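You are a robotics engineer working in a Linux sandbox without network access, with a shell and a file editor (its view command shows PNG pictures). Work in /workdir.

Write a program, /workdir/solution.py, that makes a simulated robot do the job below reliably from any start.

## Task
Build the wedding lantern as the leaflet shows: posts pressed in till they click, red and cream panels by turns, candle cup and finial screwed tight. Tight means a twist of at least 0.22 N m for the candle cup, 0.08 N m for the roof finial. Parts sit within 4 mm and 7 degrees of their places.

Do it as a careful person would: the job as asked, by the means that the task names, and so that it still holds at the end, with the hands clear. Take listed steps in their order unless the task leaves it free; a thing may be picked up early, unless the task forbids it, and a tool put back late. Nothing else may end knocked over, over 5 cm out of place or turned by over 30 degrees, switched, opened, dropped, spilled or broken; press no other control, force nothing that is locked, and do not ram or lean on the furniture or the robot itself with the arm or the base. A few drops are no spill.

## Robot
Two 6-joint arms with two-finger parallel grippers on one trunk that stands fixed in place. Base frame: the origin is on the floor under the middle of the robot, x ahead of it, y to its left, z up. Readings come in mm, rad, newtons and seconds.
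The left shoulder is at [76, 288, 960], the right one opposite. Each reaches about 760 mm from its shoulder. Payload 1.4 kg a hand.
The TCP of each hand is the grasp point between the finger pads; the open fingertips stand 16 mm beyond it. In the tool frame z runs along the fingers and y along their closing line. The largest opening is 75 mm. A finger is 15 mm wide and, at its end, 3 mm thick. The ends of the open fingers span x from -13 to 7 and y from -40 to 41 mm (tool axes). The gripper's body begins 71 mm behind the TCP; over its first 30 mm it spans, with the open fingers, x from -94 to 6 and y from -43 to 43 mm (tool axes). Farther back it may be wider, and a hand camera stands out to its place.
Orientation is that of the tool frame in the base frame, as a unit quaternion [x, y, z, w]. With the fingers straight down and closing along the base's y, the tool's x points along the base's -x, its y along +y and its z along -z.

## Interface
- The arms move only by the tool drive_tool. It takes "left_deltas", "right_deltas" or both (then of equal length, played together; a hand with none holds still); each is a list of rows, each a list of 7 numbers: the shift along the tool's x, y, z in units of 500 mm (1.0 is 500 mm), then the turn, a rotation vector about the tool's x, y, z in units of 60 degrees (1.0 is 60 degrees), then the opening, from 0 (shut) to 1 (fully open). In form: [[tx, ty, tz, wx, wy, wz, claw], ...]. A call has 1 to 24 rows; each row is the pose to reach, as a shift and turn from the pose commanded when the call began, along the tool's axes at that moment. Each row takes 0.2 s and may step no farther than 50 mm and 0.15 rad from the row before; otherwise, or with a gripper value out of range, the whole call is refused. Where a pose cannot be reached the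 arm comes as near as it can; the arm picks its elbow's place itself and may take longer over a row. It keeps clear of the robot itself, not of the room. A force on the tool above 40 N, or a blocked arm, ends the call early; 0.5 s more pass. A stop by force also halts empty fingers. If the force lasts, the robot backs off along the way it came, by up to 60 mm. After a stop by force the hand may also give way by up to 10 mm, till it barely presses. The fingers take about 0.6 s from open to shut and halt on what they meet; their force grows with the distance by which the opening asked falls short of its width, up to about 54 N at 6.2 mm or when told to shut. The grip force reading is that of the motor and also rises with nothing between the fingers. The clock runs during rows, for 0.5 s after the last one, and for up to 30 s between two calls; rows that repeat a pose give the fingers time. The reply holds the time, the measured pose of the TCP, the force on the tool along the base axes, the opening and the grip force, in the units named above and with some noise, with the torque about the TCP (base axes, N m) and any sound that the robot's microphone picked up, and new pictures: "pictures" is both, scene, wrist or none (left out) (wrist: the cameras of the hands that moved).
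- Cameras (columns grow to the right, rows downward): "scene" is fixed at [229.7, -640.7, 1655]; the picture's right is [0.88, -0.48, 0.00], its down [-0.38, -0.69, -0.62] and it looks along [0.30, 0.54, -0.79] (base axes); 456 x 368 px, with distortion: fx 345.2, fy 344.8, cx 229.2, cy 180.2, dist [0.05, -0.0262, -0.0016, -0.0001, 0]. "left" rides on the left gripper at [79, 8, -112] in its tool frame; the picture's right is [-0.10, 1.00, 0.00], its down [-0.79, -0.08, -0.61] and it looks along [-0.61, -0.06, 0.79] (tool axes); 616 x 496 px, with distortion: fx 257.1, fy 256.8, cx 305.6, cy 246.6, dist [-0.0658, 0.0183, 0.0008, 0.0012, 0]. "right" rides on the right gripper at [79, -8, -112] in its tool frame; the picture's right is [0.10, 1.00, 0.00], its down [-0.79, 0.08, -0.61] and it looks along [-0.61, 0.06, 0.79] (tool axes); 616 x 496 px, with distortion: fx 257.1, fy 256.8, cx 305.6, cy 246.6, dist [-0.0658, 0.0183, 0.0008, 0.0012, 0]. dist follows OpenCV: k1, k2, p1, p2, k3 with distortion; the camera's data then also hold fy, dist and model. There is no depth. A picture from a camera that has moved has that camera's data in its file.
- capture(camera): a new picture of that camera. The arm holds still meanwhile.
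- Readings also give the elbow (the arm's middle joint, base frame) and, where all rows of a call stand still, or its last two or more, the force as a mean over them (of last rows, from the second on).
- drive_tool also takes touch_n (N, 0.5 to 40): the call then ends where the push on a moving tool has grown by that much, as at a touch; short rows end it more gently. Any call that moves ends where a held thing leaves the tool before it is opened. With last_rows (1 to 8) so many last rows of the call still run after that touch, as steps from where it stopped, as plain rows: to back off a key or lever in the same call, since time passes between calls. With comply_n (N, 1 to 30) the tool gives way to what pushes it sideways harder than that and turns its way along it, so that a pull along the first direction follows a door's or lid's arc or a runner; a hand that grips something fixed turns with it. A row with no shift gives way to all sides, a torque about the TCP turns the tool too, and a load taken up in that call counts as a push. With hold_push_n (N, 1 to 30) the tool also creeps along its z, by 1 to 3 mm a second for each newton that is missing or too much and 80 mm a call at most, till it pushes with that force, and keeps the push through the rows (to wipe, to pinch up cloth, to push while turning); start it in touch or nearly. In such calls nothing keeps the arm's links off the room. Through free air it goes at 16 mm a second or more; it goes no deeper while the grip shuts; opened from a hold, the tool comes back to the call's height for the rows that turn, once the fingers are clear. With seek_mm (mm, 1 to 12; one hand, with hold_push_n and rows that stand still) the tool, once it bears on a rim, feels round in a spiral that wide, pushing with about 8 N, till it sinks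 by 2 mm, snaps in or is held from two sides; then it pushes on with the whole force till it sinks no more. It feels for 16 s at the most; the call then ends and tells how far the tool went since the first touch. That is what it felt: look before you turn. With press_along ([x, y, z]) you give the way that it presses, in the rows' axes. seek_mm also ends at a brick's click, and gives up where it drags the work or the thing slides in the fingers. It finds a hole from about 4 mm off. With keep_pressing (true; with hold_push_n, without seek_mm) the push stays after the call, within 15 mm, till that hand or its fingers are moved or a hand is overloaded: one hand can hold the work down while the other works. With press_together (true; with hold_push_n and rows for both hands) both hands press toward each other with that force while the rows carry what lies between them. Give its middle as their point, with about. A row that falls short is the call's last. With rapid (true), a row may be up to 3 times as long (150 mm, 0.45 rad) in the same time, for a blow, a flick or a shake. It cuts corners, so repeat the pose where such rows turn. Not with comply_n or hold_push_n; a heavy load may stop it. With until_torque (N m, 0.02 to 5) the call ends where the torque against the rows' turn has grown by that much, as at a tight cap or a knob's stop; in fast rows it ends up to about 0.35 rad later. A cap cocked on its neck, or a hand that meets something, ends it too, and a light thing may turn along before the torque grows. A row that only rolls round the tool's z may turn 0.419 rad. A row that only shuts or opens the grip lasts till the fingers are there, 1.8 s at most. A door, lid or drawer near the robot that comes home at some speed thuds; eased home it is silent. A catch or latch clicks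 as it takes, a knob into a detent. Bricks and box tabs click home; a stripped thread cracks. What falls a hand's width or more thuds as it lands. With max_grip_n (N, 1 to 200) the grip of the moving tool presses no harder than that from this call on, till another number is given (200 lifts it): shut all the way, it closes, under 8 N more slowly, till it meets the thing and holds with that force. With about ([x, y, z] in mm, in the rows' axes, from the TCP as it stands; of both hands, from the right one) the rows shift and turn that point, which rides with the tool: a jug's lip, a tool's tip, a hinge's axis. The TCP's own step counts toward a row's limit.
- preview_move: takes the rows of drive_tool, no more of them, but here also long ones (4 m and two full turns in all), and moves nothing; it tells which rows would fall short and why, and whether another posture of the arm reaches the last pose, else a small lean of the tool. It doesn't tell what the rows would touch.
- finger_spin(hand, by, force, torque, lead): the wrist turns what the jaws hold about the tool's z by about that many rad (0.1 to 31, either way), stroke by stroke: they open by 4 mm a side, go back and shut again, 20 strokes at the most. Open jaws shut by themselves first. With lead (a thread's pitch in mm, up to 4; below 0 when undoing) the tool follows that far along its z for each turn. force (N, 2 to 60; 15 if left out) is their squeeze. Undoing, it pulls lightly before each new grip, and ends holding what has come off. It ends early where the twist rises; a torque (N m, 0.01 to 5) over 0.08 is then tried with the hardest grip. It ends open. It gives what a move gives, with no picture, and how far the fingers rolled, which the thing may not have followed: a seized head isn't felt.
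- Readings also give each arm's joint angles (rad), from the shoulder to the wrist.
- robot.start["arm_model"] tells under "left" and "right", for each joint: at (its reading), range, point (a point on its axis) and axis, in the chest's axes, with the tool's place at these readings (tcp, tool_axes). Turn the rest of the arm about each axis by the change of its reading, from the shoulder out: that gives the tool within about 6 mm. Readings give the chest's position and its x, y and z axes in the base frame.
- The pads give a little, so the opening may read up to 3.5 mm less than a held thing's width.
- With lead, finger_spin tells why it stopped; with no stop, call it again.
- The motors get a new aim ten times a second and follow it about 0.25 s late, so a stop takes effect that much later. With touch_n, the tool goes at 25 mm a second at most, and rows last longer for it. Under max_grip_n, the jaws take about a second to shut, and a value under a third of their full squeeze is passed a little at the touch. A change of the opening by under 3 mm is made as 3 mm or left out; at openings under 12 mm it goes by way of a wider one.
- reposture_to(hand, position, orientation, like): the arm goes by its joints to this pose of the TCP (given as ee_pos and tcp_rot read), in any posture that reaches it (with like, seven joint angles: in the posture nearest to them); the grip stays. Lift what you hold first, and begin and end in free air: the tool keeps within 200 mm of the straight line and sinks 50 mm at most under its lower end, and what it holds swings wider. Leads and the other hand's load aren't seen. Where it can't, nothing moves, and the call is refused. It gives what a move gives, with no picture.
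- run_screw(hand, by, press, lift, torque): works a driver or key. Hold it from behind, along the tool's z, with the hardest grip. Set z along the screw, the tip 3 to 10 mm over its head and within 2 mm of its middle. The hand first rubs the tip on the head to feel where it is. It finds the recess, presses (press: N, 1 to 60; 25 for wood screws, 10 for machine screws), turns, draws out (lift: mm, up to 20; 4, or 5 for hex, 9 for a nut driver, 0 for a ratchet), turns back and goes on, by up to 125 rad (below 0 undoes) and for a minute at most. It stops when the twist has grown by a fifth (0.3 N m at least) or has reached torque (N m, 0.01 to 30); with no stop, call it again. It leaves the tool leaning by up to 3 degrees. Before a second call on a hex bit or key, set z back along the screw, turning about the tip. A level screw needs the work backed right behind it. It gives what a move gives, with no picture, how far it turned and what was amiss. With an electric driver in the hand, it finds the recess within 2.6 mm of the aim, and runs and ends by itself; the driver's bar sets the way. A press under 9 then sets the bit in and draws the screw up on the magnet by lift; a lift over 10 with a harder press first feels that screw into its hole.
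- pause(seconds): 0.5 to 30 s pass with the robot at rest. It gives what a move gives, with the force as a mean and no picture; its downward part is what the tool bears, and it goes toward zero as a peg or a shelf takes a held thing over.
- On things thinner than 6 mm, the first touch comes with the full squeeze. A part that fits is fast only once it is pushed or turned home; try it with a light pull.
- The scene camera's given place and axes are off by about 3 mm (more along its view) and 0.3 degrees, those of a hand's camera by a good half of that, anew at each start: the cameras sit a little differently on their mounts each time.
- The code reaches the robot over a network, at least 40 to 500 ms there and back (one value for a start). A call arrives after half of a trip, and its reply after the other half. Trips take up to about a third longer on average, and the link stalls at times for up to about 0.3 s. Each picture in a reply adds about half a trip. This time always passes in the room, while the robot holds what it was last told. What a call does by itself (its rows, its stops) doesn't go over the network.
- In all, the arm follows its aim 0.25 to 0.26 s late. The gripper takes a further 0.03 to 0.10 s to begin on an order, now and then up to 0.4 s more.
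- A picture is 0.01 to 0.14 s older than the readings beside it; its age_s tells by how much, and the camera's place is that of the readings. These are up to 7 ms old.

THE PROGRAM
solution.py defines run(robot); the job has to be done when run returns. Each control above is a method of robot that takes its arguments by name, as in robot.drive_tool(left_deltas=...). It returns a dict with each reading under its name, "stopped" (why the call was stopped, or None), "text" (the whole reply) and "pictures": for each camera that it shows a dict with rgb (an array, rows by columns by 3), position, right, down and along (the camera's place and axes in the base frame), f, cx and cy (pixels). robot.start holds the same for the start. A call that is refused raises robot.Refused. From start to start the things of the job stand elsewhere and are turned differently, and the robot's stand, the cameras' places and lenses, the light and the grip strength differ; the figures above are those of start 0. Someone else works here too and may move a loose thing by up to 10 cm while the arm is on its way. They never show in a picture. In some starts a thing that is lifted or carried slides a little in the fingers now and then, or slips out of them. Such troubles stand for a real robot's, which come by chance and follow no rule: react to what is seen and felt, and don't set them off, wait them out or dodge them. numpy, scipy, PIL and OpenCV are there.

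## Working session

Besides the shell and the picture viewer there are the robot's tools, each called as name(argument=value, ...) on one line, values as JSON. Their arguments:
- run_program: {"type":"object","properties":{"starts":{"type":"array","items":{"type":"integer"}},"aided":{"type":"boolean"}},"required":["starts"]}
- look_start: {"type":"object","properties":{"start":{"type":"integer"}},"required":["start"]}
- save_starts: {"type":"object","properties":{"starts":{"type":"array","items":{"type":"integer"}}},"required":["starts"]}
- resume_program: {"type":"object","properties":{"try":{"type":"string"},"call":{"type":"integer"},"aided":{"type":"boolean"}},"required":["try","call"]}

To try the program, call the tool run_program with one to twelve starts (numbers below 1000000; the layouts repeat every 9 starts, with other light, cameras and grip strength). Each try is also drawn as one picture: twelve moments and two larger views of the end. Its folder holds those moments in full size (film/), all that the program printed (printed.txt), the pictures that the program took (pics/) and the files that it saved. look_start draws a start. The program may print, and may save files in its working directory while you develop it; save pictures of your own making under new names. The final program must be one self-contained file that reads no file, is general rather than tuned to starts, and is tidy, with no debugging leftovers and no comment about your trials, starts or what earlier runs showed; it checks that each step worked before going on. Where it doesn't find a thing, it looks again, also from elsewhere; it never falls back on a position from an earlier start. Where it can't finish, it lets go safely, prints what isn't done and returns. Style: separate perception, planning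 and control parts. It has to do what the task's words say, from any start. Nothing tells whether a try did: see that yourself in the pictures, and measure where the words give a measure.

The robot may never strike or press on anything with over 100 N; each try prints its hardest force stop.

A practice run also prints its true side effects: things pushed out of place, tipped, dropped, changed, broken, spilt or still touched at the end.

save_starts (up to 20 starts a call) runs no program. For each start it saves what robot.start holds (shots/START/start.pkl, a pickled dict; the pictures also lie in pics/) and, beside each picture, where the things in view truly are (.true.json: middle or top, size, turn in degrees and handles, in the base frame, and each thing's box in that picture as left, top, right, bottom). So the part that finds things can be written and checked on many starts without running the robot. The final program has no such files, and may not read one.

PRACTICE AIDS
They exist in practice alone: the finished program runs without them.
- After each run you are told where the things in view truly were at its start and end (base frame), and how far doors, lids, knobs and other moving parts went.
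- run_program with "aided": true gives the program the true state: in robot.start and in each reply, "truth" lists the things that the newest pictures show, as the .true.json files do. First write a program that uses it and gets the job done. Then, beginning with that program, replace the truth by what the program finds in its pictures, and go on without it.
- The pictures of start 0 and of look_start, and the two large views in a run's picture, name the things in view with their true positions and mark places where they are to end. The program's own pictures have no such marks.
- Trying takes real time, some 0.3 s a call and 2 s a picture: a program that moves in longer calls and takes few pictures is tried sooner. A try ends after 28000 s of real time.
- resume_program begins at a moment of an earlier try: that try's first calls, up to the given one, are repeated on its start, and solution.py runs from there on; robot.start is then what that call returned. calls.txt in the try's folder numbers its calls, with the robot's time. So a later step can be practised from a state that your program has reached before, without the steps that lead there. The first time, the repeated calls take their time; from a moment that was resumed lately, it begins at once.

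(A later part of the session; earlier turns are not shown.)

```bash
cd /workdir; ls; ls dev src; cat src/g_job.py
```

```text
dev
pics
runs
shots
solution.py
src
src_bak1
src_bak2
src_bak3
src_bak4
src_bak5
start0
view
dev:
ba.pkl
ba.py
base.py
boxfit.py
build.py
cams3.pkl
dv.py
e1.py
e2.py
e3.py
ed.py
edge.py
geo.py
harness.py
ik.py
kin.py
lg.sh
masks.pkl
mock.py
replay.py
sheet.py
show.py
sm.sh
sol.py
sol_old.py
t.py
t10.py
t11.py
t12.py
t13.py
t14.py
t15.py
t2.py
t3.py
t3b.py
t4.py
t5.py
t6.py
t7.py
t8.py
t9.py
util.py
x.py

src:
a_geometry.py
b_shapes.py
c_belief.py
d_vision.py
e_planning.py
f_control.py
g_job.py
# ======================================================================================
# The job
# ======================================================================================

class Builder:
    """Carries out the leaflet's steps, each of which is checked and, if need be, tried again."""

    ATTEMPTS = 7

    def __init__(self, robot):
        self.robot, self.world = robot, World(robot.start)
        self.hands = {side: Hand(robot, self.world, side) for side in SIDES}
        self.failures = 0                   # of the present step
        self.watcher = None                 # the idle hand, while its camera watches the other one
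        self.table = Table(View(self.world, "scene", robot.start["pictures"]["scene"]))

    def steps(self):
        world, step = self.world, functools.partial
        cup, finial = (world.cup, CUP, world.deck, level(z=HUB_TOP)), (world.finial, FINIAL, world.roof, level(z=ROOF_HUB_TOP))
        return [("finding the parts", self.survey),
                ("the deck", self.put_deck),
                ("the candle cup", step(self.screw_on, *cup)),
                ("the candle", step(self.install, world.candle, CANDLE, world.cup, level(z=CUP_FLOOR))),
                ("bringing the lantern within reach", self.draw_near),
                ("checking that the candle cup is tight", step(self.screw_on, *cup)),
                *[(post.name, step(self.put_post, post)) for post in world.posts],
                *[(panel.name, step(self.put_panel, panel)) for panel in world.panels],
                ("the crown", step(self.install, world.crown, CROWN, world.deck, level(z=CROWN_SEAT))),
                ("the roof", self.put_roof),
                ("the finial", step(self.screw_on, *finial))]

    def build(self):
        steps = self.steps()
        while steps and self.attempt(*steps[0]):
            steps.pop(0)
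        self.let_go()
        print("Not done: " + ", ".join(name for name, _ in steps) if steps else "The lantern is built.")

    def attempt(self, name, action):
        for self.failures in range(self.ATTEMPTS):
            try:
                self.take_stock()
                action()
                return True
            except (Stuck, self.robot.Refused) as trouble:
                print(f"{name}: {trouble}")
        return False

    def take_stock(self):
        """Notes what has left the fingers."""
        for hand in self.hands.values():
            thing = hand.load()
            if thing and hand.set_opening(0, hand.squeeze) < 1.5:
                thing.attach(None)
                self.world.lose(thing)

    def let_go(self):
        """Puts down what the hands still hold, and takes them away."""
        for hand in self.hands.values():
            with contextlib.suppress(Stuck, self.robot.Refused):
                hand.travel(rest_pose(hand.side))

    # Finding things

    def outlooks(self, near=None):
        """Views of the table from one place after another, those nearest to a place first."""
        stands = list(OUTLOOKS)
        if near is not None:
            stands.sort(key=lambda stand: math.dist(stand[1][:3, 3], near))
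        for side, tool in stands:
            hand = self.hands[side]
            self.make_way(hand)
            hand.travel(tool)
            yield hand.view()

    def survey(self):
        world = self.world
        view = View(world, "scene", self.robot.start["pictures"]["scene"])
        for thing in world.loose:
            if not thing.found and thing.shape.radius > 50:
                detect(view, thing)
        for count, view in enumerate(self.outlooks(), 1):
            observe(view)
            if all([thing.found or detect(view, thing) for thing in world.loose]) and count >= 3:
                return
        raise Stuck("not found: " + ", ".join(thing.name for thing in world.loose if not thing.found))

    def find(self, thing):
        """Searches for a thing that isn't where it was."""
        last = thing.place
        for view in self.outlooks(last):
            observe(view)
            if detect(view, thing, last, (160, 160)) or detect(view, thing):
                return
        raise Stuck(f"the {thing.name} isn't found")

    # Moving things

    def other(self, hand):
        return self.hands[SIDES[hand.side == "left"]]

    def views(self, hand):
        return [eye.view() for eye in (hand, self.watcher) if eye]

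    def look(self, hand, *first):
        """The things that new pictures show where they are believed to be."""
        return {thing for view in self.views(hand) for thing, seen in observe(view, first).items() if seen}

    def make_way(self, hand):
        other, self.watcher = self.other(hand), None
        if math.dist(other.arm.place, rest_pose(other.side)[:3, 3]) > 40:
            other.travel(rest_pose(other.side))

    def reach_for(self, hand, thing, grip, how):
        """Brings the open fingers round a thing."""
        self.make_way(hand)
        away = how.retreat(thing.pose @ grip)
        hand.travel(shifted(thing.pose @ grip, away), opening=how.opening)
        thing.root.loosen(spread(0, 0.5 * bool(thing.root.shape.period), 1.0, 0))
        view = hand.view()
        if observe(view, [thing])[thing] is False:
            last = thing.root.place
            if thing.parent is None:
                self.world.lose(thing)
                detect(view, thing, last, (130, 130))
            raise Stuck(f"the {thing.name} isn't where it was")
        hand.learn_lag()
        if how.sideways:
            hand.settle(shifted(thing.pose @ grip, away * [0.7, 0.7, 0]))
        hand.slide(shifted(thing.pose @ grip, away / 9), 8)
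        hand.look(thing)
        hand.learn_lag()
        hand.settle(thing.pose @ grip)

    def pick(self, thing, how, goal, sides=SIDES):
        """Takes a thing in a grip that suits its goal, unless a hand has it, and tells which hand."""
        for hand in self.hands.values():
            if hand.load() is thing:
                return hand
        if not thing.found:
            self.find(thing)
        side, grip = plan_transfer(self.world, thing, how, goal, sides)
        if side is None:
            raise Stuck(f"no grip reaches the {thing.name}")
        hand = self.hands[side]
        self.reach_for(hand, thing, grip, how)
        width = hand.set_opening(0, how.squeeze)
        if not -4.5 < width - how.width < 3:
            hand.set_opening(how.opening)
            hand.slide(shifted(hand.arm.pose, Z * RISE), 8)
            raise Stuck(f"the fingers missed the {thing.name}")
        take_hold(hand.arm, thing, grip, how.rolls)
        hand.slide(shifted(hand.arm.pose, Z * how.lift), 6)
        return hand

    def tool_over(self, hand, thing, how, seat):
        """The best tool pose for holding a thing well over its seat."""
        tools = [goal @ inverse(thing.mean) for goal in alike(thing.shape, seat)]
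        tool = Room(self.world, hand.side, [thing]).best_pose(tools, how, seat)[1]
        if tool is None:
            raise Stuck(f"the place of the {thing.name} is out of reach")
        return shifted(tool, how.approach(seat))

    def carry(self, hand, thing, how, seat):
        """Brings the held thing over its seat, and sees on the way how it now lies in the fingers."""
        tool = self.tool_over(hand, thing, how, seat)
        if thing.shape.thin.any():
            end = thing.shape.cloud[thing.shape.cloud[:, 2] < 15]
            margins = np.vstack([apply(thing.mean, end[::4] + aside) for aside in ring(8, 0, 4)])
            tool = Room(self.world, hand.side).plain_view(tool, margins)
        hand.travel(tool, 22)
        if (how.watched or self.failures) and not self.watcher:
            stand = plan_watch(self.world, self.other(hand).side, thing, nearest_seat(thing, seat))
            if stand is not None:
                self.other(hand).travel(stand)
                self.watcher = self.other(hand)
        views = self.views(hand)
        for view in views:
            observe(view, skipped=[thing])
        if not follow_slip(views, thing):
            raise Stuck(f"the {thing.name} doesn't show in the fingers")
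        print("     held", rel(thing.mean), hand.arm.width)
        tool = self.tool_over(hand, thing, how, seat)
        if math.dist(tool[:3, 3], hand.arm.place) > 8:
            hand.travel(tool, 15)

    def line_up(self, hand, thing, base, target, slack):
        """Holds a thing at a pose in the base's frame, by picture after picture."""
        for count in range(10):
            allow_for_slip(thing, 0.05 if thing.shape.thin.any() else 0.5)
            if self.look(hand, base, thing).isdisjoint(self.world.load_of(base.root)):
                raise Stuck(f"the {base.name} isn't where it was")
            hand.learn_lag()
            tool, tip = tool_for(thing, base.pose @ target), thing.mean[:3, 3]
            miss = hand.miss(hand.leant(tool, tip), tip)
            print("     miss %.2f" % miss, rel(inverse(base.pose @ target) @ thing.pose), "slack %.2f" % (hand.arm.mean[25] / DEG))
            if miss < slack * max(1, count / 4):
                return
            hand.settle(tool, tip)
        raise Stuck(f"the {thing.name} doesn't line up")

    def offset_in_contact(self, hand, thing, base, seat):
        """The pose of a held thing against its seat while it may bear on something."""
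        with self.world.belief.on_trial():
            hand.arm.allow_for_contact()
            allow_for_slip(thing, 1.5)
            self.look(hand, base, thing)
            offset = inverse(base.pose @ seat) @ thing.pose
        print("     offset", rel(offset), hand.force())
        return offset

    def lower(self, hand, thing, goal):
        hand.slide(hand.leant(tool_for(thing, goal), thing.mean[:3, 3]), 2.5)

    def insert(self, hand, thing, how, base, seat):
        """Lets a held thing into its seat, and tells its pose against the seat."""
        hover = seat @ level(z=how.depth + 4)
        approach = [shifted(hover, seat[:3, 0] * how.outside * share + Z * 2) for share in (1, 0.5) if how.outside]
        try:
            for count, target in enumerate(approach + [hover]):
                if count:
                    hand.settle(tool_for(thing, base.pose @ target), thing.mean[:3, 3])
                self.line_up(hand, thing, base, target, how.slack if target is hover else 1.5)
            stages = [(how.depth - 5, how.depth - 2)] if how.depth > how.rest + 5 else []
            for height, allowed in stages + [(how.rest - 4.5, how.rest)]:
                self.lower(hand, thing, base.pose @ seat @ level(z=height))
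                offset = self.offset_in_contact(hand, thing, base, seat)
                if offset[2, 3] > allowed:
                    raise Stuck(f"the {thing.name} doesn't go in")
            return offset
        except Stuck:
            hand.trim = np.eye(4)
            hand.slide(shifted(hand.arm.pose, Z * max((base.pose @ hover)[2, 3] + 4 - thing.place[2], 0)), 3)
            hand.slide(shifted(hand.arm.pose, (base.pose @ seat)[:3, 0] * how.outside), 4)
            raise

    def bring(self, thing, how, base, seat, sides=SIDES):
        """Takes a thing into its seat; tells the hand that still holds it, and its pose against the seat."""
        hand = self.pick(thing, how, base.pose @ seat, sides)
        self.carry(hand, thing, how, base.pose @ seat)
        hand.said = ""
        return hand, self.insert(hand, thing, how, base, seat)

    def release(self, hand, thing, how, base, where):
        thing.put(base, where, how.play)
        base.root.loosen(spread(0, 0.2, 0.3, 0))
        hand.set_opening(how.opening)
        hand.slide(shifted(hand.arm.pose, Z * RISE), 8)
        views = self.views(hand)
        for view in views:
            observe(view, [base], skipped=[thing])
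        if how is PANEL:
            height = follow_lean(views, thing)
            print("     placed", height, rel(inverse(where) @ thing.mean))
            if height > PANEL_PROUD:
                thing.loosen(spread(1, 2, 2, 1))
                raise Stuck(f"the {thing.name} stands proud")
        elif [track(view, [thing])[thing] for view in views].count(False) == len(views):
            print("   ?? missed after release")

    def install(self, thing, how, base, seat, sides=SIDES):
        hand, offset = self.bring(thing, how, base, seat, sides)
        self.release(hand, thing, how, base, seat @ level(yaw=nearest_alike(thing.shape, yaw_of(offset), how.keyed)))

    def set_aside(self, thing, how, site):
        """Puts a thing down on a free spot, near the arm that will need it."""
        spots = (level(*spot) for spot in plan_spots(self.world, self.table, thing, site))
        spot = next((spot for spot in spots if plan_transfer(self.world, thing, how, spot)[0]), None)
        if spot is None:
            raise Stuck(f"there is no free spot for the {thing.name}")
        hand = self.pick(thing, how, spot)
        self.carry(hand, thing, how, spot)
        hand.settle(tool_for(thing, spot @ level(z=6)), thing.mean[:3, 3])
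        hand.slide(tool_for(thing, spot @ level(z=-3)), 3)
        thing.put(None, level(*thing.place[:2], TABLE_Z, yaw_of(thing.pose)), spread(0.1, 2, 2, 0.2))
        hand.set_opening(how.opening)
        hand.slide(shifted(hand.arm.pose, Z * RISE), 8)
        hand.look(thing)

    # The leaflet's steps

    def put_deck(self):
        world = self.world
        yaw = corner_yaw(plan_site(world, self.table)) - yaw_of(world.foot.pose)
        self.install(world.deck, DECK, world.foot, level(z=FOOT_TOP, yaw=yaw))

    def draw_near(self):
        """Slides the lantern by its cup to where the arms reach all of it."""
        world = self.world
        site = plan_site(world, self.table)
        for _ in range(3):
            if math.dist(site, world.foot.place) < 9 and abs(wrap(corner_yaw(site) - yaw_of(world.deck.pose), np.pi / 3)) < 7 * DEG:
                break
            for thing, how in ((world.finial, FINIAL), (world.roof, ROOF), (world.crown, CROWN)):
                if in_the_way(thing, world.foot.place, site):
                    self.set_aside(thing, how, site)
            yaw = yaw_of(world.deck.pose)
            move = level(*site, yaw + wrap(corner_yaw(site) - yaw, np.pi / 3)) @ inverse(level(*world.foot.place, yaw))
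            self.drag(world.cup, CUP, move)

    def drag(self, handle, how, move):
        """Slides a thing over the table by one of its parts."""
        side, grip = plan_transfer(self.world, handle, how, move @ handle.pose)
        if side is None:
            raise Stuck(f"no grip reaches the {handle.name}")
        hand, thing = self.hands[side], handle.root
        self.reach_for(hand, handle, grip, how)
        print("   drag width", hand.set_opening(0, how.squeeze))
        in_hand = inverse(hand.arm.pose) @ thing.pose
        try:
            hand.haul(move @ hand.arm.pose, 6.0 * (thing is self.world.foot))
        finally:
            end = hand.arm.pose @ in_hand
            thing.put(None, level(*end[:2, 3], TABLE_Z, yaw_of(end)), spread(0.1, 3, 5, 0.3))
            hand.set_opening(how.opening)
        hand.slide(shifted(hand.arm.pose, how.retreat(hand.arm.pose)), 8)
        hand.look(*self.world.load_of(thing))

    def put_roof(self):
        roof, arm = self.world.roof, self.world.arms["left"]
        if roof.parent is None and roof.found and arm.reach(roof.place) > 700:
            self.drag(roof, EAVES, level(*turn(Z * bearing("left", roof.place)) @ X * (675 - arm.reach(roof.place))))
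        self.install(roof, ROOF, self.world.crown, level(z=ROOF_SEAT))

    def put_post(self, post):
        """Presses a post into the farthest free hole till it clicks."""
        deck = self.world.deck
        taken = [other.place for other in self.world.posts if other.parent is deck and other is not post]
        holes = [hole for hole in map(hole_pose, range(6)) if all(math.dist((deck.pose @ hole)[:3, 3], place) > 20 for place in taken)]
        hole = max(holes, key=lambda hole: self.world.arms["right"].reach((deck.pose @ hole)[:3, 3]))
        hand, _ = self.bring(post, POST, deck, hole, ["right"])
        for force in (8, 15, 21, 25, 28):
            if "snap" not in hand.said:
                hand.press(hand.leant(tool_for(post, deck.pose @ hole), post.mean[:3, 3]), force, post.place)
        if "snap" not in hand.said:
            hand.slide(tool_for(post, deck.pose @ hole @ level(z=POST.depth + 8)), 3)
            raise Stuck(f"the {post.name} doesn't click")
        self.release(hand, post, POST, deck, hole)

    def put_panel(self, panel):
        self.install(panel, PANEL, self.world.deck, slot_pose(PANEL_SLOTS[self.world.panels.index(panel)]), ["right"])

    def screw_on(self, thing, how, base, seat):
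        """Sets a part on its thread, unless it is there, and turns it stroke by stroke till it is tight."""
        if thing.parent is not base:
            hand, offset = self.bring(thing, how, base, seat)
            axis = (base.pose @ seat)[:3, 3]
            with contextlib.suppress(Stuck):
                hand.sweep([level(*axis, -angle) @ level(*-axis) @ shifted(hand.arm.pose, -Z) for angle in np.arange(5, 35, 5) * DEG])
            self.release(hand, thing, how, base, seat @ level(z=offset[2, 3]))
        side, first, last, pitch = plan_stroke(self.world, thing, how)
        hand, middle = self.hands[side], (first + last) / 2
        print("   stroke", side, round((first - last) / DEG), round(pitch / DEG))

        def grips(start, end, step=7.9 * DEG, sunk=0.0):
            headings = np.linspace(start, end, int(np.ceil(abs(end - start) / step)) + 1)
            return [grip_pose(thing.place + Z * (how.height - sunk), heading, pitch) for heading in headings]

        self.reach_for(hand, thing, inverse(thing.pose) @ grips(middle, middle)[0], how)
        hand.sweep(grips(middle, first))
        heights, tight = [], False
        while not tight:
            heights.append((inverse(seat) @ thing.mean)[2, 3])
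            print("   height %.2f" % heights[-1], rel(base.pose))
            if len(heights) > 9 and heights[-9] - heights[-1] < 0.5:
                thing.attach(None)
                raise Stuck(f"the thread of the {thing.name} doesn't catch")
            if heights[-1] > how.loose:
                for _ in range(1 + (heights[-1] > how.loose + 1)):
                    hand.stroke(grips(first, last, sunk=1.0)[1:])
            else:
                hand.set_opening(0)
                tight = hand.wind(grips(first, last, 5 * DEG, 1.0)[1:], how.torque)
                hand.set_opening(how.opening)
                hand.sweep(grips(last, first) * (not tight))
            if not tight:
                thing.loosen(spread(0.1, 0, 0.1, 0.4))
                base.root.loosen(spread(0, 1, 0.3, 0))
                hand.look(base, thing)
                hand.learn_lag()
                hand.settle(grips(first, first)[0])
        thing.put(base, seat, spread(0.2, 0, 0.2, 0.2))
        base.root.loosen(spread(0, 3, 1, 0))
        hand.slide(grips(middle, middle)[0], 30)
        hand.slide(shifted(hand.arm.pose, Z * RISE), 8)
        hand.look(base, thing)


def run(robot):
    Builder(robot).build()
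```

```bash
cd /workdir; cat src/f_control.py
```

```text
# ======================================================================================
# Control
# ======================================================================================

class Halted(Stuck):
    """The robot ended a move early."""


class Hand:
    """Moves one arm to true poses."""

    def __init__(self, robot, world, side):
        self.robot, self.world, self.side, self.arm = robot, world, side, world.arms[side]
        self.aim = self.arm.reading         # the pose last commanded, in the readings' terms
        self.trim = np.eye(4)               # how far the command has to lie beyond the wanted reading
        self.aim_is_sure = False
        self.opening, self.squeeze = self.arm.width, 200.0
        self.reply, self.said = robot.start, ""

    def call(self, control, **arguments):
        self.reply = control(**arguments)
        self.said += self.reply["text"]
        self.world.read(self.reply)
        return self.reply

    def drive(self, aims, openings=None, **options):
        """Plays commanded poses as rows, with the present opening of the fingers or one for each."""
        rows, claws = [], []
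        for aim, opening in zip(aims, openings or itertools.repeat(self.opening)):
            last = rows[-1] if rows else self.aim
            step = inverse(last) @ aim
            count = int(max(np.linalg.norm(step[:3, 3]) / 45, np.linalg.norm(turn_vector(step)) / 0.14)) + 1
            rows += [between(last, aim, (index + 1) / count) for index in range(count)]
            claws += [float(np.clip(opening / FULL_OPENING, 0, 1))] * count
        for first in range(0, len(rows), 24):
            steps = [inverse(self.aim) @ row for row in rows[first:first + 24]]
            deltas = [[*map(float, step[:3, 3] / 500), *map(float, turn_vector(step) / (60 * DEG)), claw]
                      for step, claw in zip(steps, claws[first:])]
            self.call(self.robot.drive_tool, **{f"{self.side}_deltas": deltas}, **options)
            self.aim = rows[first:first + 24][-1]
            if self.reply["stopped"] or "out of reach" in self.reply["text"]:
                self.aim, self.trim, self.aim_is_sure = self.arm.reading, np.eye(4), False
                raise Halted(self.reply["stopped"] or "the arm fell short")

    def regain_aim(self):
        """Commands the present pose outright, since rows only add to a command that a stop has changed."""
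        if not self.aim_is_sure:
            self.aim, self.trim, self.aim_is_sure = self.arm.reading, np.eye(4), True
            self.call(self.robot.reposture_to, hand=self.side, position=self.aim[:3, 3].tolist(),
                      orientation=Rotation.from_matrix(self.aim[:3, :3]).as_quat().tolist(),
                      like=list(self.reply[f"{self.side}_joint angles"]))

    def reading_for(self, target):
        angles = self.arm.angles_for(target)
        if joint_margin(angles) < -0.02:
            raise Stuck("a place is out of reach")
        return tool_pose(self.side, angles)

    def slide(self, target, step=12.0, **options):
        """Goes straight to a true pose."""
        goal = self.reading_for(target) @ self.trim
        way = inverse(self.aim) @ goal
        count = int(max(np.linalg.norm(way[:3, 3]), 250 * np.linalg.norm(turn_vector(way))) / step) + 1
        self.drive([between(self.aim, goal, (index + 1) / count) for index in range(count)], **options)

    def travel(self, target, step=30.0, opening=None):
        """Goes to a true pose round all that is in the way; the fingers change their opening in free air."""
        self.regain_aim()
        room = Room(self.world, self.side)
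        if opening is not None and abs(opening - self.opening) > 3:
            widths = np.linspace(self.opening, opening, 4)
            if any(room.clearance(self.arm.angles, width) < 6 for width in widths):
                for angles in room.via_points([self.arm.pose]):
                    if all(room.clearance(angles, width) > 10 for width in widths):
                        self.follow(room.route(angles, self.arm.width), step)
                        break
            self.set_opening(opening)
        self.follow(room.route(self.arm.angles_for(target), self.arm.width), step)
        self.learn_lag()

    def follow(self, way, step):
        """Plays a list of joint angles, easing in and out of each leg."""
        self.trim, aims = np.eye(4), []
        for start, end in zip(way, way[1:]):
            leg = inverse(tool_pose(self.side, start)) @ tool_pose(self.side, end)
            length = max(np.linalg.norm(leg[:3, 3]), 250 * np.linalg.norm(turn_vector(leg)))
            shares = np.linspace(0, np.pi, int(1.4 * length / step) + 3)[1:]
            aims += [tool_pose(self.side, start + (end - start) * (1 - np.cos(share)) / 2) for share in shares]
        self.drive(aims)

    def leant(self, target, point):
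        """The target, leant a little about a point on the tool if that spares the first joint a move."""
        wrist, pivot = apply(target, -TCP_FROM_WRIST), apply(target, point)
        across = turn(Z * bearing(self.side, wrist)) @ Y
        lever = wrist - pivot
        angle = (apply(self.arm.pose, -TCP_FROM_WRIST) - wrist) @ across / np.linalg.norm(np.cross(lever, across))
        if abs(angle) > 0.9 * DEG:
            return target
        return level(*pivot) @ pose(turn(unit(np.cross(lever, across)) * angle)) @ level(*-pivot) @ target

    def learn_lag(self):
        """Averages how far the tool rests off its command; it hunts round that place."""
        self.trim = between(self.trim, inverse(self.arm.reading) @ self.aim, 0.3)

    def miss(self, target, point):
        """How far the command would have to move a point on the tool to reach a true pose; height counts less."""
        aim = self.reading_for(target) @ self.trim
        turned = np.linalg.norm(turn_vector(inverse(aim) @ self.aim))
        return max(np.linalg.norm((apply(aim, point) - apply(self.aim, point)) * [1, 1, 0.3]), turned / DEG * 0.7)

    def settle(self, target, point=np.zeros(3)):
        """Makes a small, exact move in free air."""
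        self.slide(self.leant(target, point), 4)
        self.learn_lag()

    def press(self, target, force, point):
        """Goes to a true pose while it pushes down at a point of the room with a growing force, and lets up."""
        start, end = self.aim, self.reading_for(target) @ self.trim
        shares = np.linspace(0, 1, int(force / 4) + 3)
        loads = [pushing(self.side, between(start, end, share), -Z * force * share, point) for share in shares]
        try:
            self.drive(loads[1:] + loads[-1:] * 2)
            self.drive([pushing(self.side, end, -Z * force * share, point) for share in shares[-2::-1]])
        except Halted:
            self.drive([end])

    def haul(self, target, force):
        """Slides a thing that the fingers hold to a true pose, pulling and lifting with a force."""
        start = self.arm.pose
        way = (target - start)[:3, 3]
        readings = [self.reading_for(between(start, target, share))
                    for share in np.linspace(0, 1, int(np.linalg.norm(way) / 6) + 4)]
        self.drive([pushing(self.side, reading, force * (unit(way) + Z), reading[:3, 3]) for reading in readings])
        self.drive([between(self.aim, readings[-1], share) for share in (0.5, 1)])
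        self.trim = np.eye(4)

    def sweep(self, targets):
        """Goes through a row of true poses that lie close together."""
        self.drive([self.reading_for(target) @ self.trim for target in targets])

    def stroke(self, targets):
        """Shuts the open fingers, sweeps through true poses, opens them and comes back."""
        aims = [self.aim] + [self.reading_for(target) @ self.trim for target in targets]
        self.drive(aims + aims[-1:] + aims[::-1], [0] * (len(aims) + 1) + [self.opening] * len(aims), max_grip_n=200)

    def wind(self, targets, torque):
        """Turns something clockwise pose by pose, and tells whether it came to resist with a torque."""
        for target in targets:
            self.sweep([target])
            print("      twist %.2f" % self.twist(), self.reply[f"{self.side}_moment"], self.force())
            if self.twist() > torque + 0.08:
                return True
        return False

    def twist(self):
        """The torque about the upright with which the hand turns something clockwise."""
        lag = turn_vector(self.arm.reading @ inverse(self.aim))[2]
        return (0.8 * STIFFNESS[5] * lag + self.reply[f"{self.side}_moment"][2]) / 2

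    def set_opening(self, opening, squeeze=200.0):
        self.opening, self.squeeze = opening, squeeze
        self.drive([self.aim], max_grip_n=squeeze)
        return self.arm.width

    def load(self):
        """The thing that the fingers are believed to hold, if any."""
        return next((thing for thing in self.world.things if thing.parent is self.arm), None)

    def force(self):
        return np.array(self.reply[f"{self.side}_wrist_force"])

    def view(self, camera=None):
        """A new picture of this hand's camera or of the scene, with the arm at rest."""
        self.drive([self.aim], pictures="scene" if camera else "wrist")
        return View(self.world, camera or self.side, self.reply["pictures"][camera or self.side])

    def look(self, *first):
        """Which things a new picture shows where they are believed to be."""
        return observe(self.view(), first)
```

```bash
cd /workdir; cat src/e_planning.py
```

```text
# ======================================================================================
# Planning
# ======================================================================================

RISE = 28.0             # how far over a grip the open fingers come and go


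class Stuck(Exception):
    """A step can't be done as things stand."""


def grip_pose(place, heading, pitch):
    return hand_pose(place, heading, pitch) @ level(*-PAD)


def round_grips(height, period=0.0, pitches=range(5, 80, 5)):
    """Grips on an upright cylinder as (penalty, tool poses that the thing's symmetry makes alike)."""
    step = period or 10 * DEG
    return [(pitch / 40, [grip_pose(Z * height, first + heading, pitch * DEG)
                          for heading in np.arange(0, 2 * np.pi - 1e-6, step)])
            for pitch in pitches for first in np.arange(0, step - 1e-6, 10 * DEG)]


def panel_grips():
    groups = []
    for pitch, ahead, depth in itertools.product(range(-30, 50, 5), (0, 5, 10), (8, 14)):
        grip = grip_pose((0, ahead, PANEL_TOP - depth), np.pi / 2, pitch * DEG)
        groups.append((abs(pitch - 15) / 60 + ahead / 30 + (14 - depth) / 30, [grip, level(yaw=np.pi) @ grip]))
    return groups


def crown_grips():
    groups = []
    for pitch, way in itertools.product(range(10, 70, 5), (-1, 1)):
        grip = grip_pose((52, 0, 11), way * np.pi / 2, pitch * DEG)
        groups.append((pitch / 40, [level(yaw=(index + 0.5) * np.pi / 3) @ grip for index in range(6)]))
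    return groups


def eaves_grips():
    """Grips from above and below on the roof's edge, with the lower fingertip just off the table."""
    return [(0.0, [level(yaw=(index + 0.5) * np.pi / 3) @ hand_pose((-59.5, 0, 14), 0, 65 * DEG) @ level(z=-16, yaw=roll)])
            for index in range(6) for roll in (-np.pi / 2, np.pi / 2)]


def alike(shape, where):
    """The poses that the symmetry of a shape makes the same."""
    return [where @ level(yaw=yaw) for yaw in np.arange(0, 2 * np.pi - 1e-6, shape.period or 10 * DEG)]


def nearest_alike(shape, yaw, keyed=True):
    """The turn nearest to a given one at which a shape looks as it does unturned; any turn if it isn't keyed."""
    return yaw - wrap(yaw, shape.period) if shape.period and keyed else yaw


def nearest_seat(thing, goal):
    """The pose just like a goal that is nearest to the thing's present turn."""
    return goal @ level(yaw=nearest_alike(thing.shape, yaw_of(inverse(goal) @ thing.pose)))


def tool_for(thing, goal):
    """The tool pose that brings a held thing to a goal."""
    return nearest_seat(thing, goal) @ inverse(thing.mean)


def stand(side, azimuth, out, up, pitch):
    """A tool pose that faces away from the shoulder; the angles are given in degrees."""
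    place = SHOULDER[side] * [1, 1, 0] + turn(Z * azimuth * DEG) @ [out, 0, up]
    return hand_pose(place, azimuth * DEG, pitch * DEG)


def rest_pose(side):
    return stand(side, -10 * MIRROR[side], 300, 1000, 10)


OUTLOOKS = [(side, stand(side, *where)) for side, *where in (
    ("left", -25, 400, 1000, 15), ("right", 25, 400, 1000, 15), ("right", 30, 470, 940, 25), ("left", -35, 470, 940, 25),
    ("left", 5, 430, 980, 20), ("right", -10, 430, 980, 20), ("right", 45, 400, 960, 10), ("left", -50, 400, 960, 10))]


@dataclasses.dataclass
class Handling:
    """How a part is held and put in."""

    grips: list
    width: float                # of the part between the pads
    depth: float                # how far over its seat it first meets the lantern
    play: np.ndarray            # how exactly it lies in its seat
    keyed: bool = True          # whether its seat sets its turn
    rolls: bool = False         # whether it is held by a round hub
    sideways: bool = False      # whether the fingers come from the side, not from above
    lift: float = 20.0          # how far it is raised straight out of where it waits
    slack: float = 0.8          # how near it has to be lined up
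    rest: float = 2.0           # how far over its seat it may come to rest before it is pressed or screwed
    squeeze: float = 200.0
    spare: float = 16.0         # how much wider than the part the fingers open
    outside: float = 0.0        # how far outside its seat it is brought first
    watched: bool = False       # whether it takes the other hand's camera to see it go in
    loose: float = 1.0          # how far over its seat it surely still turns freely
    torque: float = 0.0         # to which it is tightened, in N m

    @property
    def opening(self):
        return self.width + self.spare

    @property
    def height(self):
        """Where the pads hold it."""
        return apply(self.grips[0][1][0], PAD)[2]

    def mouth(self, seat):
        """Points round where the part goes in."""
        return apply(seat, ring(7, self.depth + 1, 8))

    def retreat(self, tool):
        """From a grip to where the open fingers are clear of the part."""
        return RISE * (-unit(tool[:3, 2] * [1, 1, 0]) + 0.2 * Z if self.sideways else Z)

    def approach(self, seat):
        """From the seat to where the part is brought first."""
        return Z * (self.depth + 10) + seat[:3, 0] * self.outside


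DECK = Handling(round_grips(DECK_TOP + 11, np.pi / 3), 32.4, STUD_TOP - FOOT_TOP, spread(0.2, 1, 0.4, 0.3),
                keyed=False, rolls=True, slack=1.0, rest=3, spare=20)
CUP = Handling(round_grips(21), 40, 8, spread(0.7, 0, 0.4, 0.7), rest=6.5, torque=0.33)
CANDLE = Handling(round_grips(29), 31, CUP_TOP - CUP_FLOOR, spread(0.3, 0, 0.4, 0.4), slack=0.6, rest=3, squeeze=20)
POST = Handling(round_grips(96), 12.8, POST_FOOT, spread(0.2, 0, 0.15, 0.3), lift=22, rest=9.7, spare=18)
PANEL = Handling(panel_grips(), 5, SLOT_DEPTH, np.array([0.2 * DEG, 1.0 * DEG, 0.4 * DEG, 0.2, 0.4, 0.2]),
                 lift=30, slack=0.5, rest=3.5, outside=18, watched=True)
CROWN = Handling(crown_grips(), 24.2, POST_TOP - POST_SHOULDER, spread(0.2, 0.5, 0.5, 0.5), rest=3)
ROOF = Handling(round_grips(48, np.pi / 3, range(5, 90, 5)), 26, CROWN_TOP - ROOF_SEAT, spread(0.3, 1.5, 1, 0.5),
                rolls=True, rest=3, spare=20, watched=True)
EAVES = Handling(eaves_grips(), 10, 0, np.zeros(6), squeeze=8, spare=10, sideways=True)
FINIAL = Handling(round_grips(11.5), 24, ROOF_STUD_TOP - ROOF_HUB_TOP, spread(0.7, 0, 0.4, 0.7),
                  slack=0.6, rest=7.5, loose=2.5, torque=0.17)


class Room:
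    """What one arm, with all it carries, has to keep clear of."""

    def __init__(self, world, side, ignored=(), with_other_arm=True):
        self.arm, self.eye = world.arms[side], world.cameras[side].mean[:3, 3]
        carried = world.load_of(self.arm)
        self.load = [(thing.shape, inverse(self.arm.pose) @ thing.pose) for thing in carried if thing not in ignored]
        self.obstacles = []
        for thing in world.known():
            if thing not in carried and thing not in ignored:
                self.add(thing.shape, thing.pose)
        for other in world.arms.values():
            for shape, where in other.bodies() if with_other_arm and other is not self.arm else ():
                self.add(shape, where, 15.0)

    def add(self, shape, where, berth=0.0):
        self.obstacles.append((shape, inverse(where), apply(where, shape.cloud), apply(where, shape.middle), berth))

    def gap(self, bodies, limit):
        """The least distance of these bodies from the obstacles and the table, up to a limit."""
        least = limit
        for shape, where in bodies:
            middle, cloud, back = apply(where, shape.middle), apply(where, shape.cloud), inverse(where)
            least = min(least, cloud[:, 2].min() - TABLE_Z)
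            for other, other_back, other_cloud, other_middle, berth in self.obstacles:
                if math.dist(middle, other_middle) < shape.radius + other.radius + least + berth and least > -5:
                    least = min(other.distance(apply(other_back, cloud), least + berth),
                                shape.distance(apply(back, other_cloud), least + berth)) - berth
        return least

    def clearance(self, angles, width, limit=20.0, loaded=True):
        bodies = self.arm.bodies(angles, width)
        load = [(shape, bodies[0][1] @ held) for shape, held in self.load if loaded]
        return min(self.gap(bodies[:1] + load, limit), self.gap(bodies[1:], limit + 6) - 6)

    def strain(self, tool, *moves):
        """How awkward a tool pose, and those that these moves lead to from it, are for the joints."""
        postures = [self.arm.angles_for(shifted(tool, move)) for move in (np.zeros(3), *moves)]
        margin = min(map(joint_margin, postures))
        if margin < 0.05:
            return np.inf
        elbow, (*_, swing, roll) = min(angles[2] for angles in postures), postures[0]
        return 6 * max(0.3 - margin, 0) + 2 * max(1.05 - elbow, 0) + 0.15 * roll ** 2 + 0.3 * (swing - np.pi / 2) ** 2

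    def screened(self, tool, points):
        """The share of these points that the hand's camera can't see from a tool pose."""
        hidden = np.zeros(len(points), bool)
        for shape, back, *_ in self.obstacles:
            hidden |= shape.hides(apply(back @ tool, self.eye), apply(back, points), 2.0, 12.0)
        return hidden.mean()

    def best_pose(self, tools, how, seat=None):
        """The easiest of these tool poses for taking a part, or for putting it into a seat in plain view, as (cost, pose)."""
        best, approach, width = (np.inf, None), Z * RISE if seat is None else how.approach(seat), how.opening
        for cost, index in sorted((self.strain(tool, approach, Z * RISE), index) for index, tool in enumerate(tools)):
            if cost >= best[0]:
                break
            raised = shifted(tools[index], Z * approach[2] / 2)
            gap = min(self.clearance(self.arm.angles_for(tool), width, 8.0, loaded=False) 
                      for tool in (tools[index], *([] if how.sideways else [raised]), shifted(tools[index], how.retreat(tools[index]))))
            cost += (8 - gap) ** 2 / 40
            if seat is not None:
                cost += 2 * self.screened(raised, how.mouth(seat))
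            if gap > 1 and cost < best[0]:
                best = cost, tools[index]
        return best

    def plain_view(self, tool, points):
        """A free pose near a tool pose at which these points, which ride on the tool, show against the table."""
        best = np.inf, tool
        for away, heading in [(0, 0), *itertools.product((20, 40, 60, 85), np.arange(12) * np.pi / 6)]:
            moved = shifted(tool, turn(Z * heading) @ X * away)
            eye, angles = apply(moved, self.eye), self.arm.angles_for(moved)
            rays = apply(moved, points) - eye
            cost = away + 200 * self.screened(moved, eye + rays * (TABLE_Z - eye[2]) / np.minimum(rays[:, 2:], -1))
            if cost < best[0] and joint_margin(angles) > 0.08 and self.clearance(angles, self.arm.width) > 9:
                best = cost, moved
        return best[1]

    def route(self, goal, width):
        """A free way to a posture, as a list of joint angles with straight lines between them."""
        ends = [self.arm.angles, goal]
        if joint_margin(ends[1]) < 0:
            raise Stuck("a place is out of reach")
        if self.shortest_way(ends, width, 12.0):
            return ends
        nodes = ends + self.via_points([self.arm.pose, self.arm.bodies(goal)[0][1]])
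        for berth in (12.0, 7.0, 3.5):
            way = self.shortest_way(nodes, width, berth)
            if way:
                return way
        raise Stuck("there is no free way for the arm")

    def shortest_way(self, nodes, width, berth):
        """A way from the first node to the second that keeps a berth, or less of it near its ends."""
        end_gaps = np.array([self.clearance(angles, width, berth) for angles in nodes[:2]])
        end_gaps = np.minimum(0.7 * end_gaps, end_gaps - 0.7)
        places = np.array([tool_pose(self.arm.side, angles)[:3, 3] for angles in nodes])
        turns = np.linalg.norm(np.array(nodes)[:, None] - nodes, axis=2)
        lengths = np.linalg.norm(places[:, None] - places, axis=2) + 100 * turns + 30

        def is_free(first, second):
            count = int(lengths[first, second] / 14) + 2
            for share in sorted(np.linspace(0, 1, count), key=lambda share: abs(share - 0.5)):
                angles = nodes[first] + share * (nodes[second] - nodes[first])
                away = np.linalg.norm(tool_pose(self.arm.side, angles)[:3, 3] - places[:2], axis=1)
                if self.clearance(angles, width, berth + 1) < min(berth, (end_gaps + away * berth / 90).min()):
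                    return False
            return True

        checked = set()
        while True:
            distances, before = dijkstra(lengths, indices=0, return_predecessors=True)
            if np.isinf(distances[1]):
                return None
            way = [1]
            while way[0] != 0:
                way.insert(0, before[way[0]])
            for leg in zip(way, way[1:]):
                if leg not in checked and not is_free(*leg):
                    lengths[leg] = lengths[leg[::-1]] = np.inf
                    break
                checked.add(leg)
            else:
                return [nodes[index] for index in way]

    def via_points(self, tools):
        """Postures above and short of these tool poses, pitched up as far as the reach asks."""
        nodes = []
        for tool, up, back in itertools.product(tools, (0, 30, 70, 120, 170), (0, 50, 120)):
            inward = -turn(Z * bearing(self.arm.side, tool[:3, 3])) @ X
            for pitch in np.arange(0, 60, 8) * DEG if up or back else ():
                lifted = pose(turn(np.cross(Z, inward) * pitch) @ tool[:3, :3], tool[:3, 3] + Z * up + inward * back)
                angles = self.arm.angles_for(lifted)
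                if joint_margin(angles) > 0.06:
                    nodes += [angles] if self.clearance(angles, self.arm.width) > 6 else []
                    break
        return nodes


def plan_transfer(world, thing, how, goal, sides=SIDES):
    """The arm and the grip, in the thing's frame, that best take it to a pose or one just like it."""
    best = np.inf, None, None
    for side in sides:
        room = Room(world, side, world.load_of(thing), with_other_arm=False)
        for penalty, group in sorted(how.grips, key=lambda grip: grip[0]):
            if penalty >= best[0]:
                break
            cost = penalty + room.best_pose([goal @ grip for grip in group], how, goal)[0]
            if cost < best[0]:
                taking, tool = room.best_pose([thing.pose @ grip for grip in group], how)
                if cost + taking < best[0]:
                    best = cost + taking, side, inverse(thing.pose) @ tool
    return best[1:]


def plan_watch(world, side, thing, goal):
    """A free tool pose from which a hand's camera sees the other hand put a thing in, from the side."""
    room, worker = Room(world, side), thing.parent
    for shape, where in worker.bodies(worker.angles_for(goal @ inverse(thing.mean))):
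        room.add(shape, where, 15.0)
    points = np.vstack([apply(where, thing.shape.cloud[::5]) for where in (goal, thing.pose)])
    middle, other_way = points.mean(0), unit((thing.place - world.cameras[worker.side].place)[:2])
    sight, best = turn(-Y * 17 * DEG) @ Z, (np.inf, None)
    for turned, pitch, away in itertools.product(range(-80, 81, 20), (15, 30, 45, 60), (230, 280, 330)):
        heading = bearing(side, middle) + turned * DEG
        tool = hand_pose((0, 0, 0), heading, pitch * DEG)
        tool[:3, 3] = middle - apply(tool, room.eye + away * sight)
        cost = room.strain(tool) + away / 200 + 1.5 * (other_way @ [np.cos(heading), np.sin(heading)]) ** 2
        if cost < best[0]:
            cost += 4 * room.screened(tool, points)
        if cost < best[0] and room.clearance(room.arm.angles_for(tool), room.arm.width, 25) > 20:
            best = cost, tool
    return best[1]


def plan_stroke(world, thing, how):
    """The arm, the first and last heading and the pitch of the best clockwise stroke round a screwed part."""
    best, place = (-4, None), thing.place + Z * how.height
    for side, pitch in itertools.product(SIDES, np.arange(10, 65, 5) * DEG):
        room, run = Room(world, side, [thing], with_other_arm=False), []
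        for heading in bearing(side, place) + np.arange(55, -56, -5) * DEG:
            angles = room.arm.angles_for(grip_pose(place, heading, pitch))
            if joint_margin(angles) < 0.12 or room.clearance(angles, how.opening, 8.0) < 4:
                run = []
                continue
            run = run + [(heading, min(angles[2] / Arm.STRETCHED, 1) ** 2)]
            score = sum(ease for _, ease in run) - pitch / (8 * DEG)
            if score > best[0] and room.best_pose([grip_pose(place, run[len(run) // 2][0], pitch)], how)[0] < np.inf:
                best = score, side, run[0][0], heading, pitch
    if best[1] is None:
        raise Stuck(f"there is no room to turn the {thing.name}")
    return best[1:]


def gaps(places, things):
    """How far places on the table are from the nearest of these things, as seen from above."""
    result = np.full(len(places), 500.0)
    for thing in things:
        edges = ConvexHull(apply(thing.pose, thing.shape.cloud)[:, :2]).equations
        result = np.minimum(result, (places[:, :2] @ edges[:, :2].T + edges[:, 2]).max(1))
    return result


def lack(amount, wanted):
    return np.maximum(wanted - amount, 0) ** 2


def plan_site(world, table):
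    """Where the lantern has to stand for the right hand to reach all its slots, and the left its top."""
    places = table.places
    costs = (lack(-world.arms["right"].reach(places), -468) / 80
             + lack(-world.arms["left"].reach(places), -590) / 1500 + lack(table.margin(places), 78) / 40
             + lack(gaps(places, [world.rack]), 125) / 300 + np.linalg.norm(places - world.foot.place, axis=1) / 150)
    return places[costs.argmin()]


def corner_yaw(site):
    """The deck's turn at which a corner points at the right shoulder."""
    return bearing("right", site)


def distance_from_way(places, start, end):
    along = np.clip((places - start) @ (end - start) / max(math.dist(start, end) ** 2, 1), 0, 1)
    return np.linalg.norm(places - start - np.multiply.outer(along, end - start), axis=-1)


def in_the_way(thing, start, site):
    """Whether a thing stands too near the lantern's way to its site."""
    size = thing.shape.radius
    return distance_from_way(thing.place, start, site) < size + 75 or math.dist(thing.place, site) < max(size + 100, 160)


def plan_spots(world, table, thing, site):
    """Free places on the table, the best first, where a thing can wait for the left arm."""
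    places, size = table.places, thing.shape.radius
    others = [other for other in world.known() if other is not thing and other.parent is None]
    costs = (world.arms["left"].reach(places) / 100 + np.linalg.norm(places - thing.place, axis=1) / 300
             + lack(table.margin(places), size + 45) / 60 + lack(gaps(places, others), size + 50) / 200
             + lack(gaps(places, [world.rack]), size + 110) / 1000
             + lack(np.linalg.norm(places - site, axis=1), size + 150) / 400
             + lack(distance_from_way(places, world.foot.place, site), size + 100) / 20)
    for other in (world.crown, world.roof):
        if other in others:
            costs += lack(distance_from_way(places, SHOULDER["left"] * [1, 1, 0] + Z * TABLE_Z, other.place), size + 90) / 1500
    spots = []
    while len(spots) < 8:
        spots.append(places[costs.argmin()])
        costs[np.linalg.norm(places - spots[-1], axis=1) < 40] = np.inf
    return spots
```

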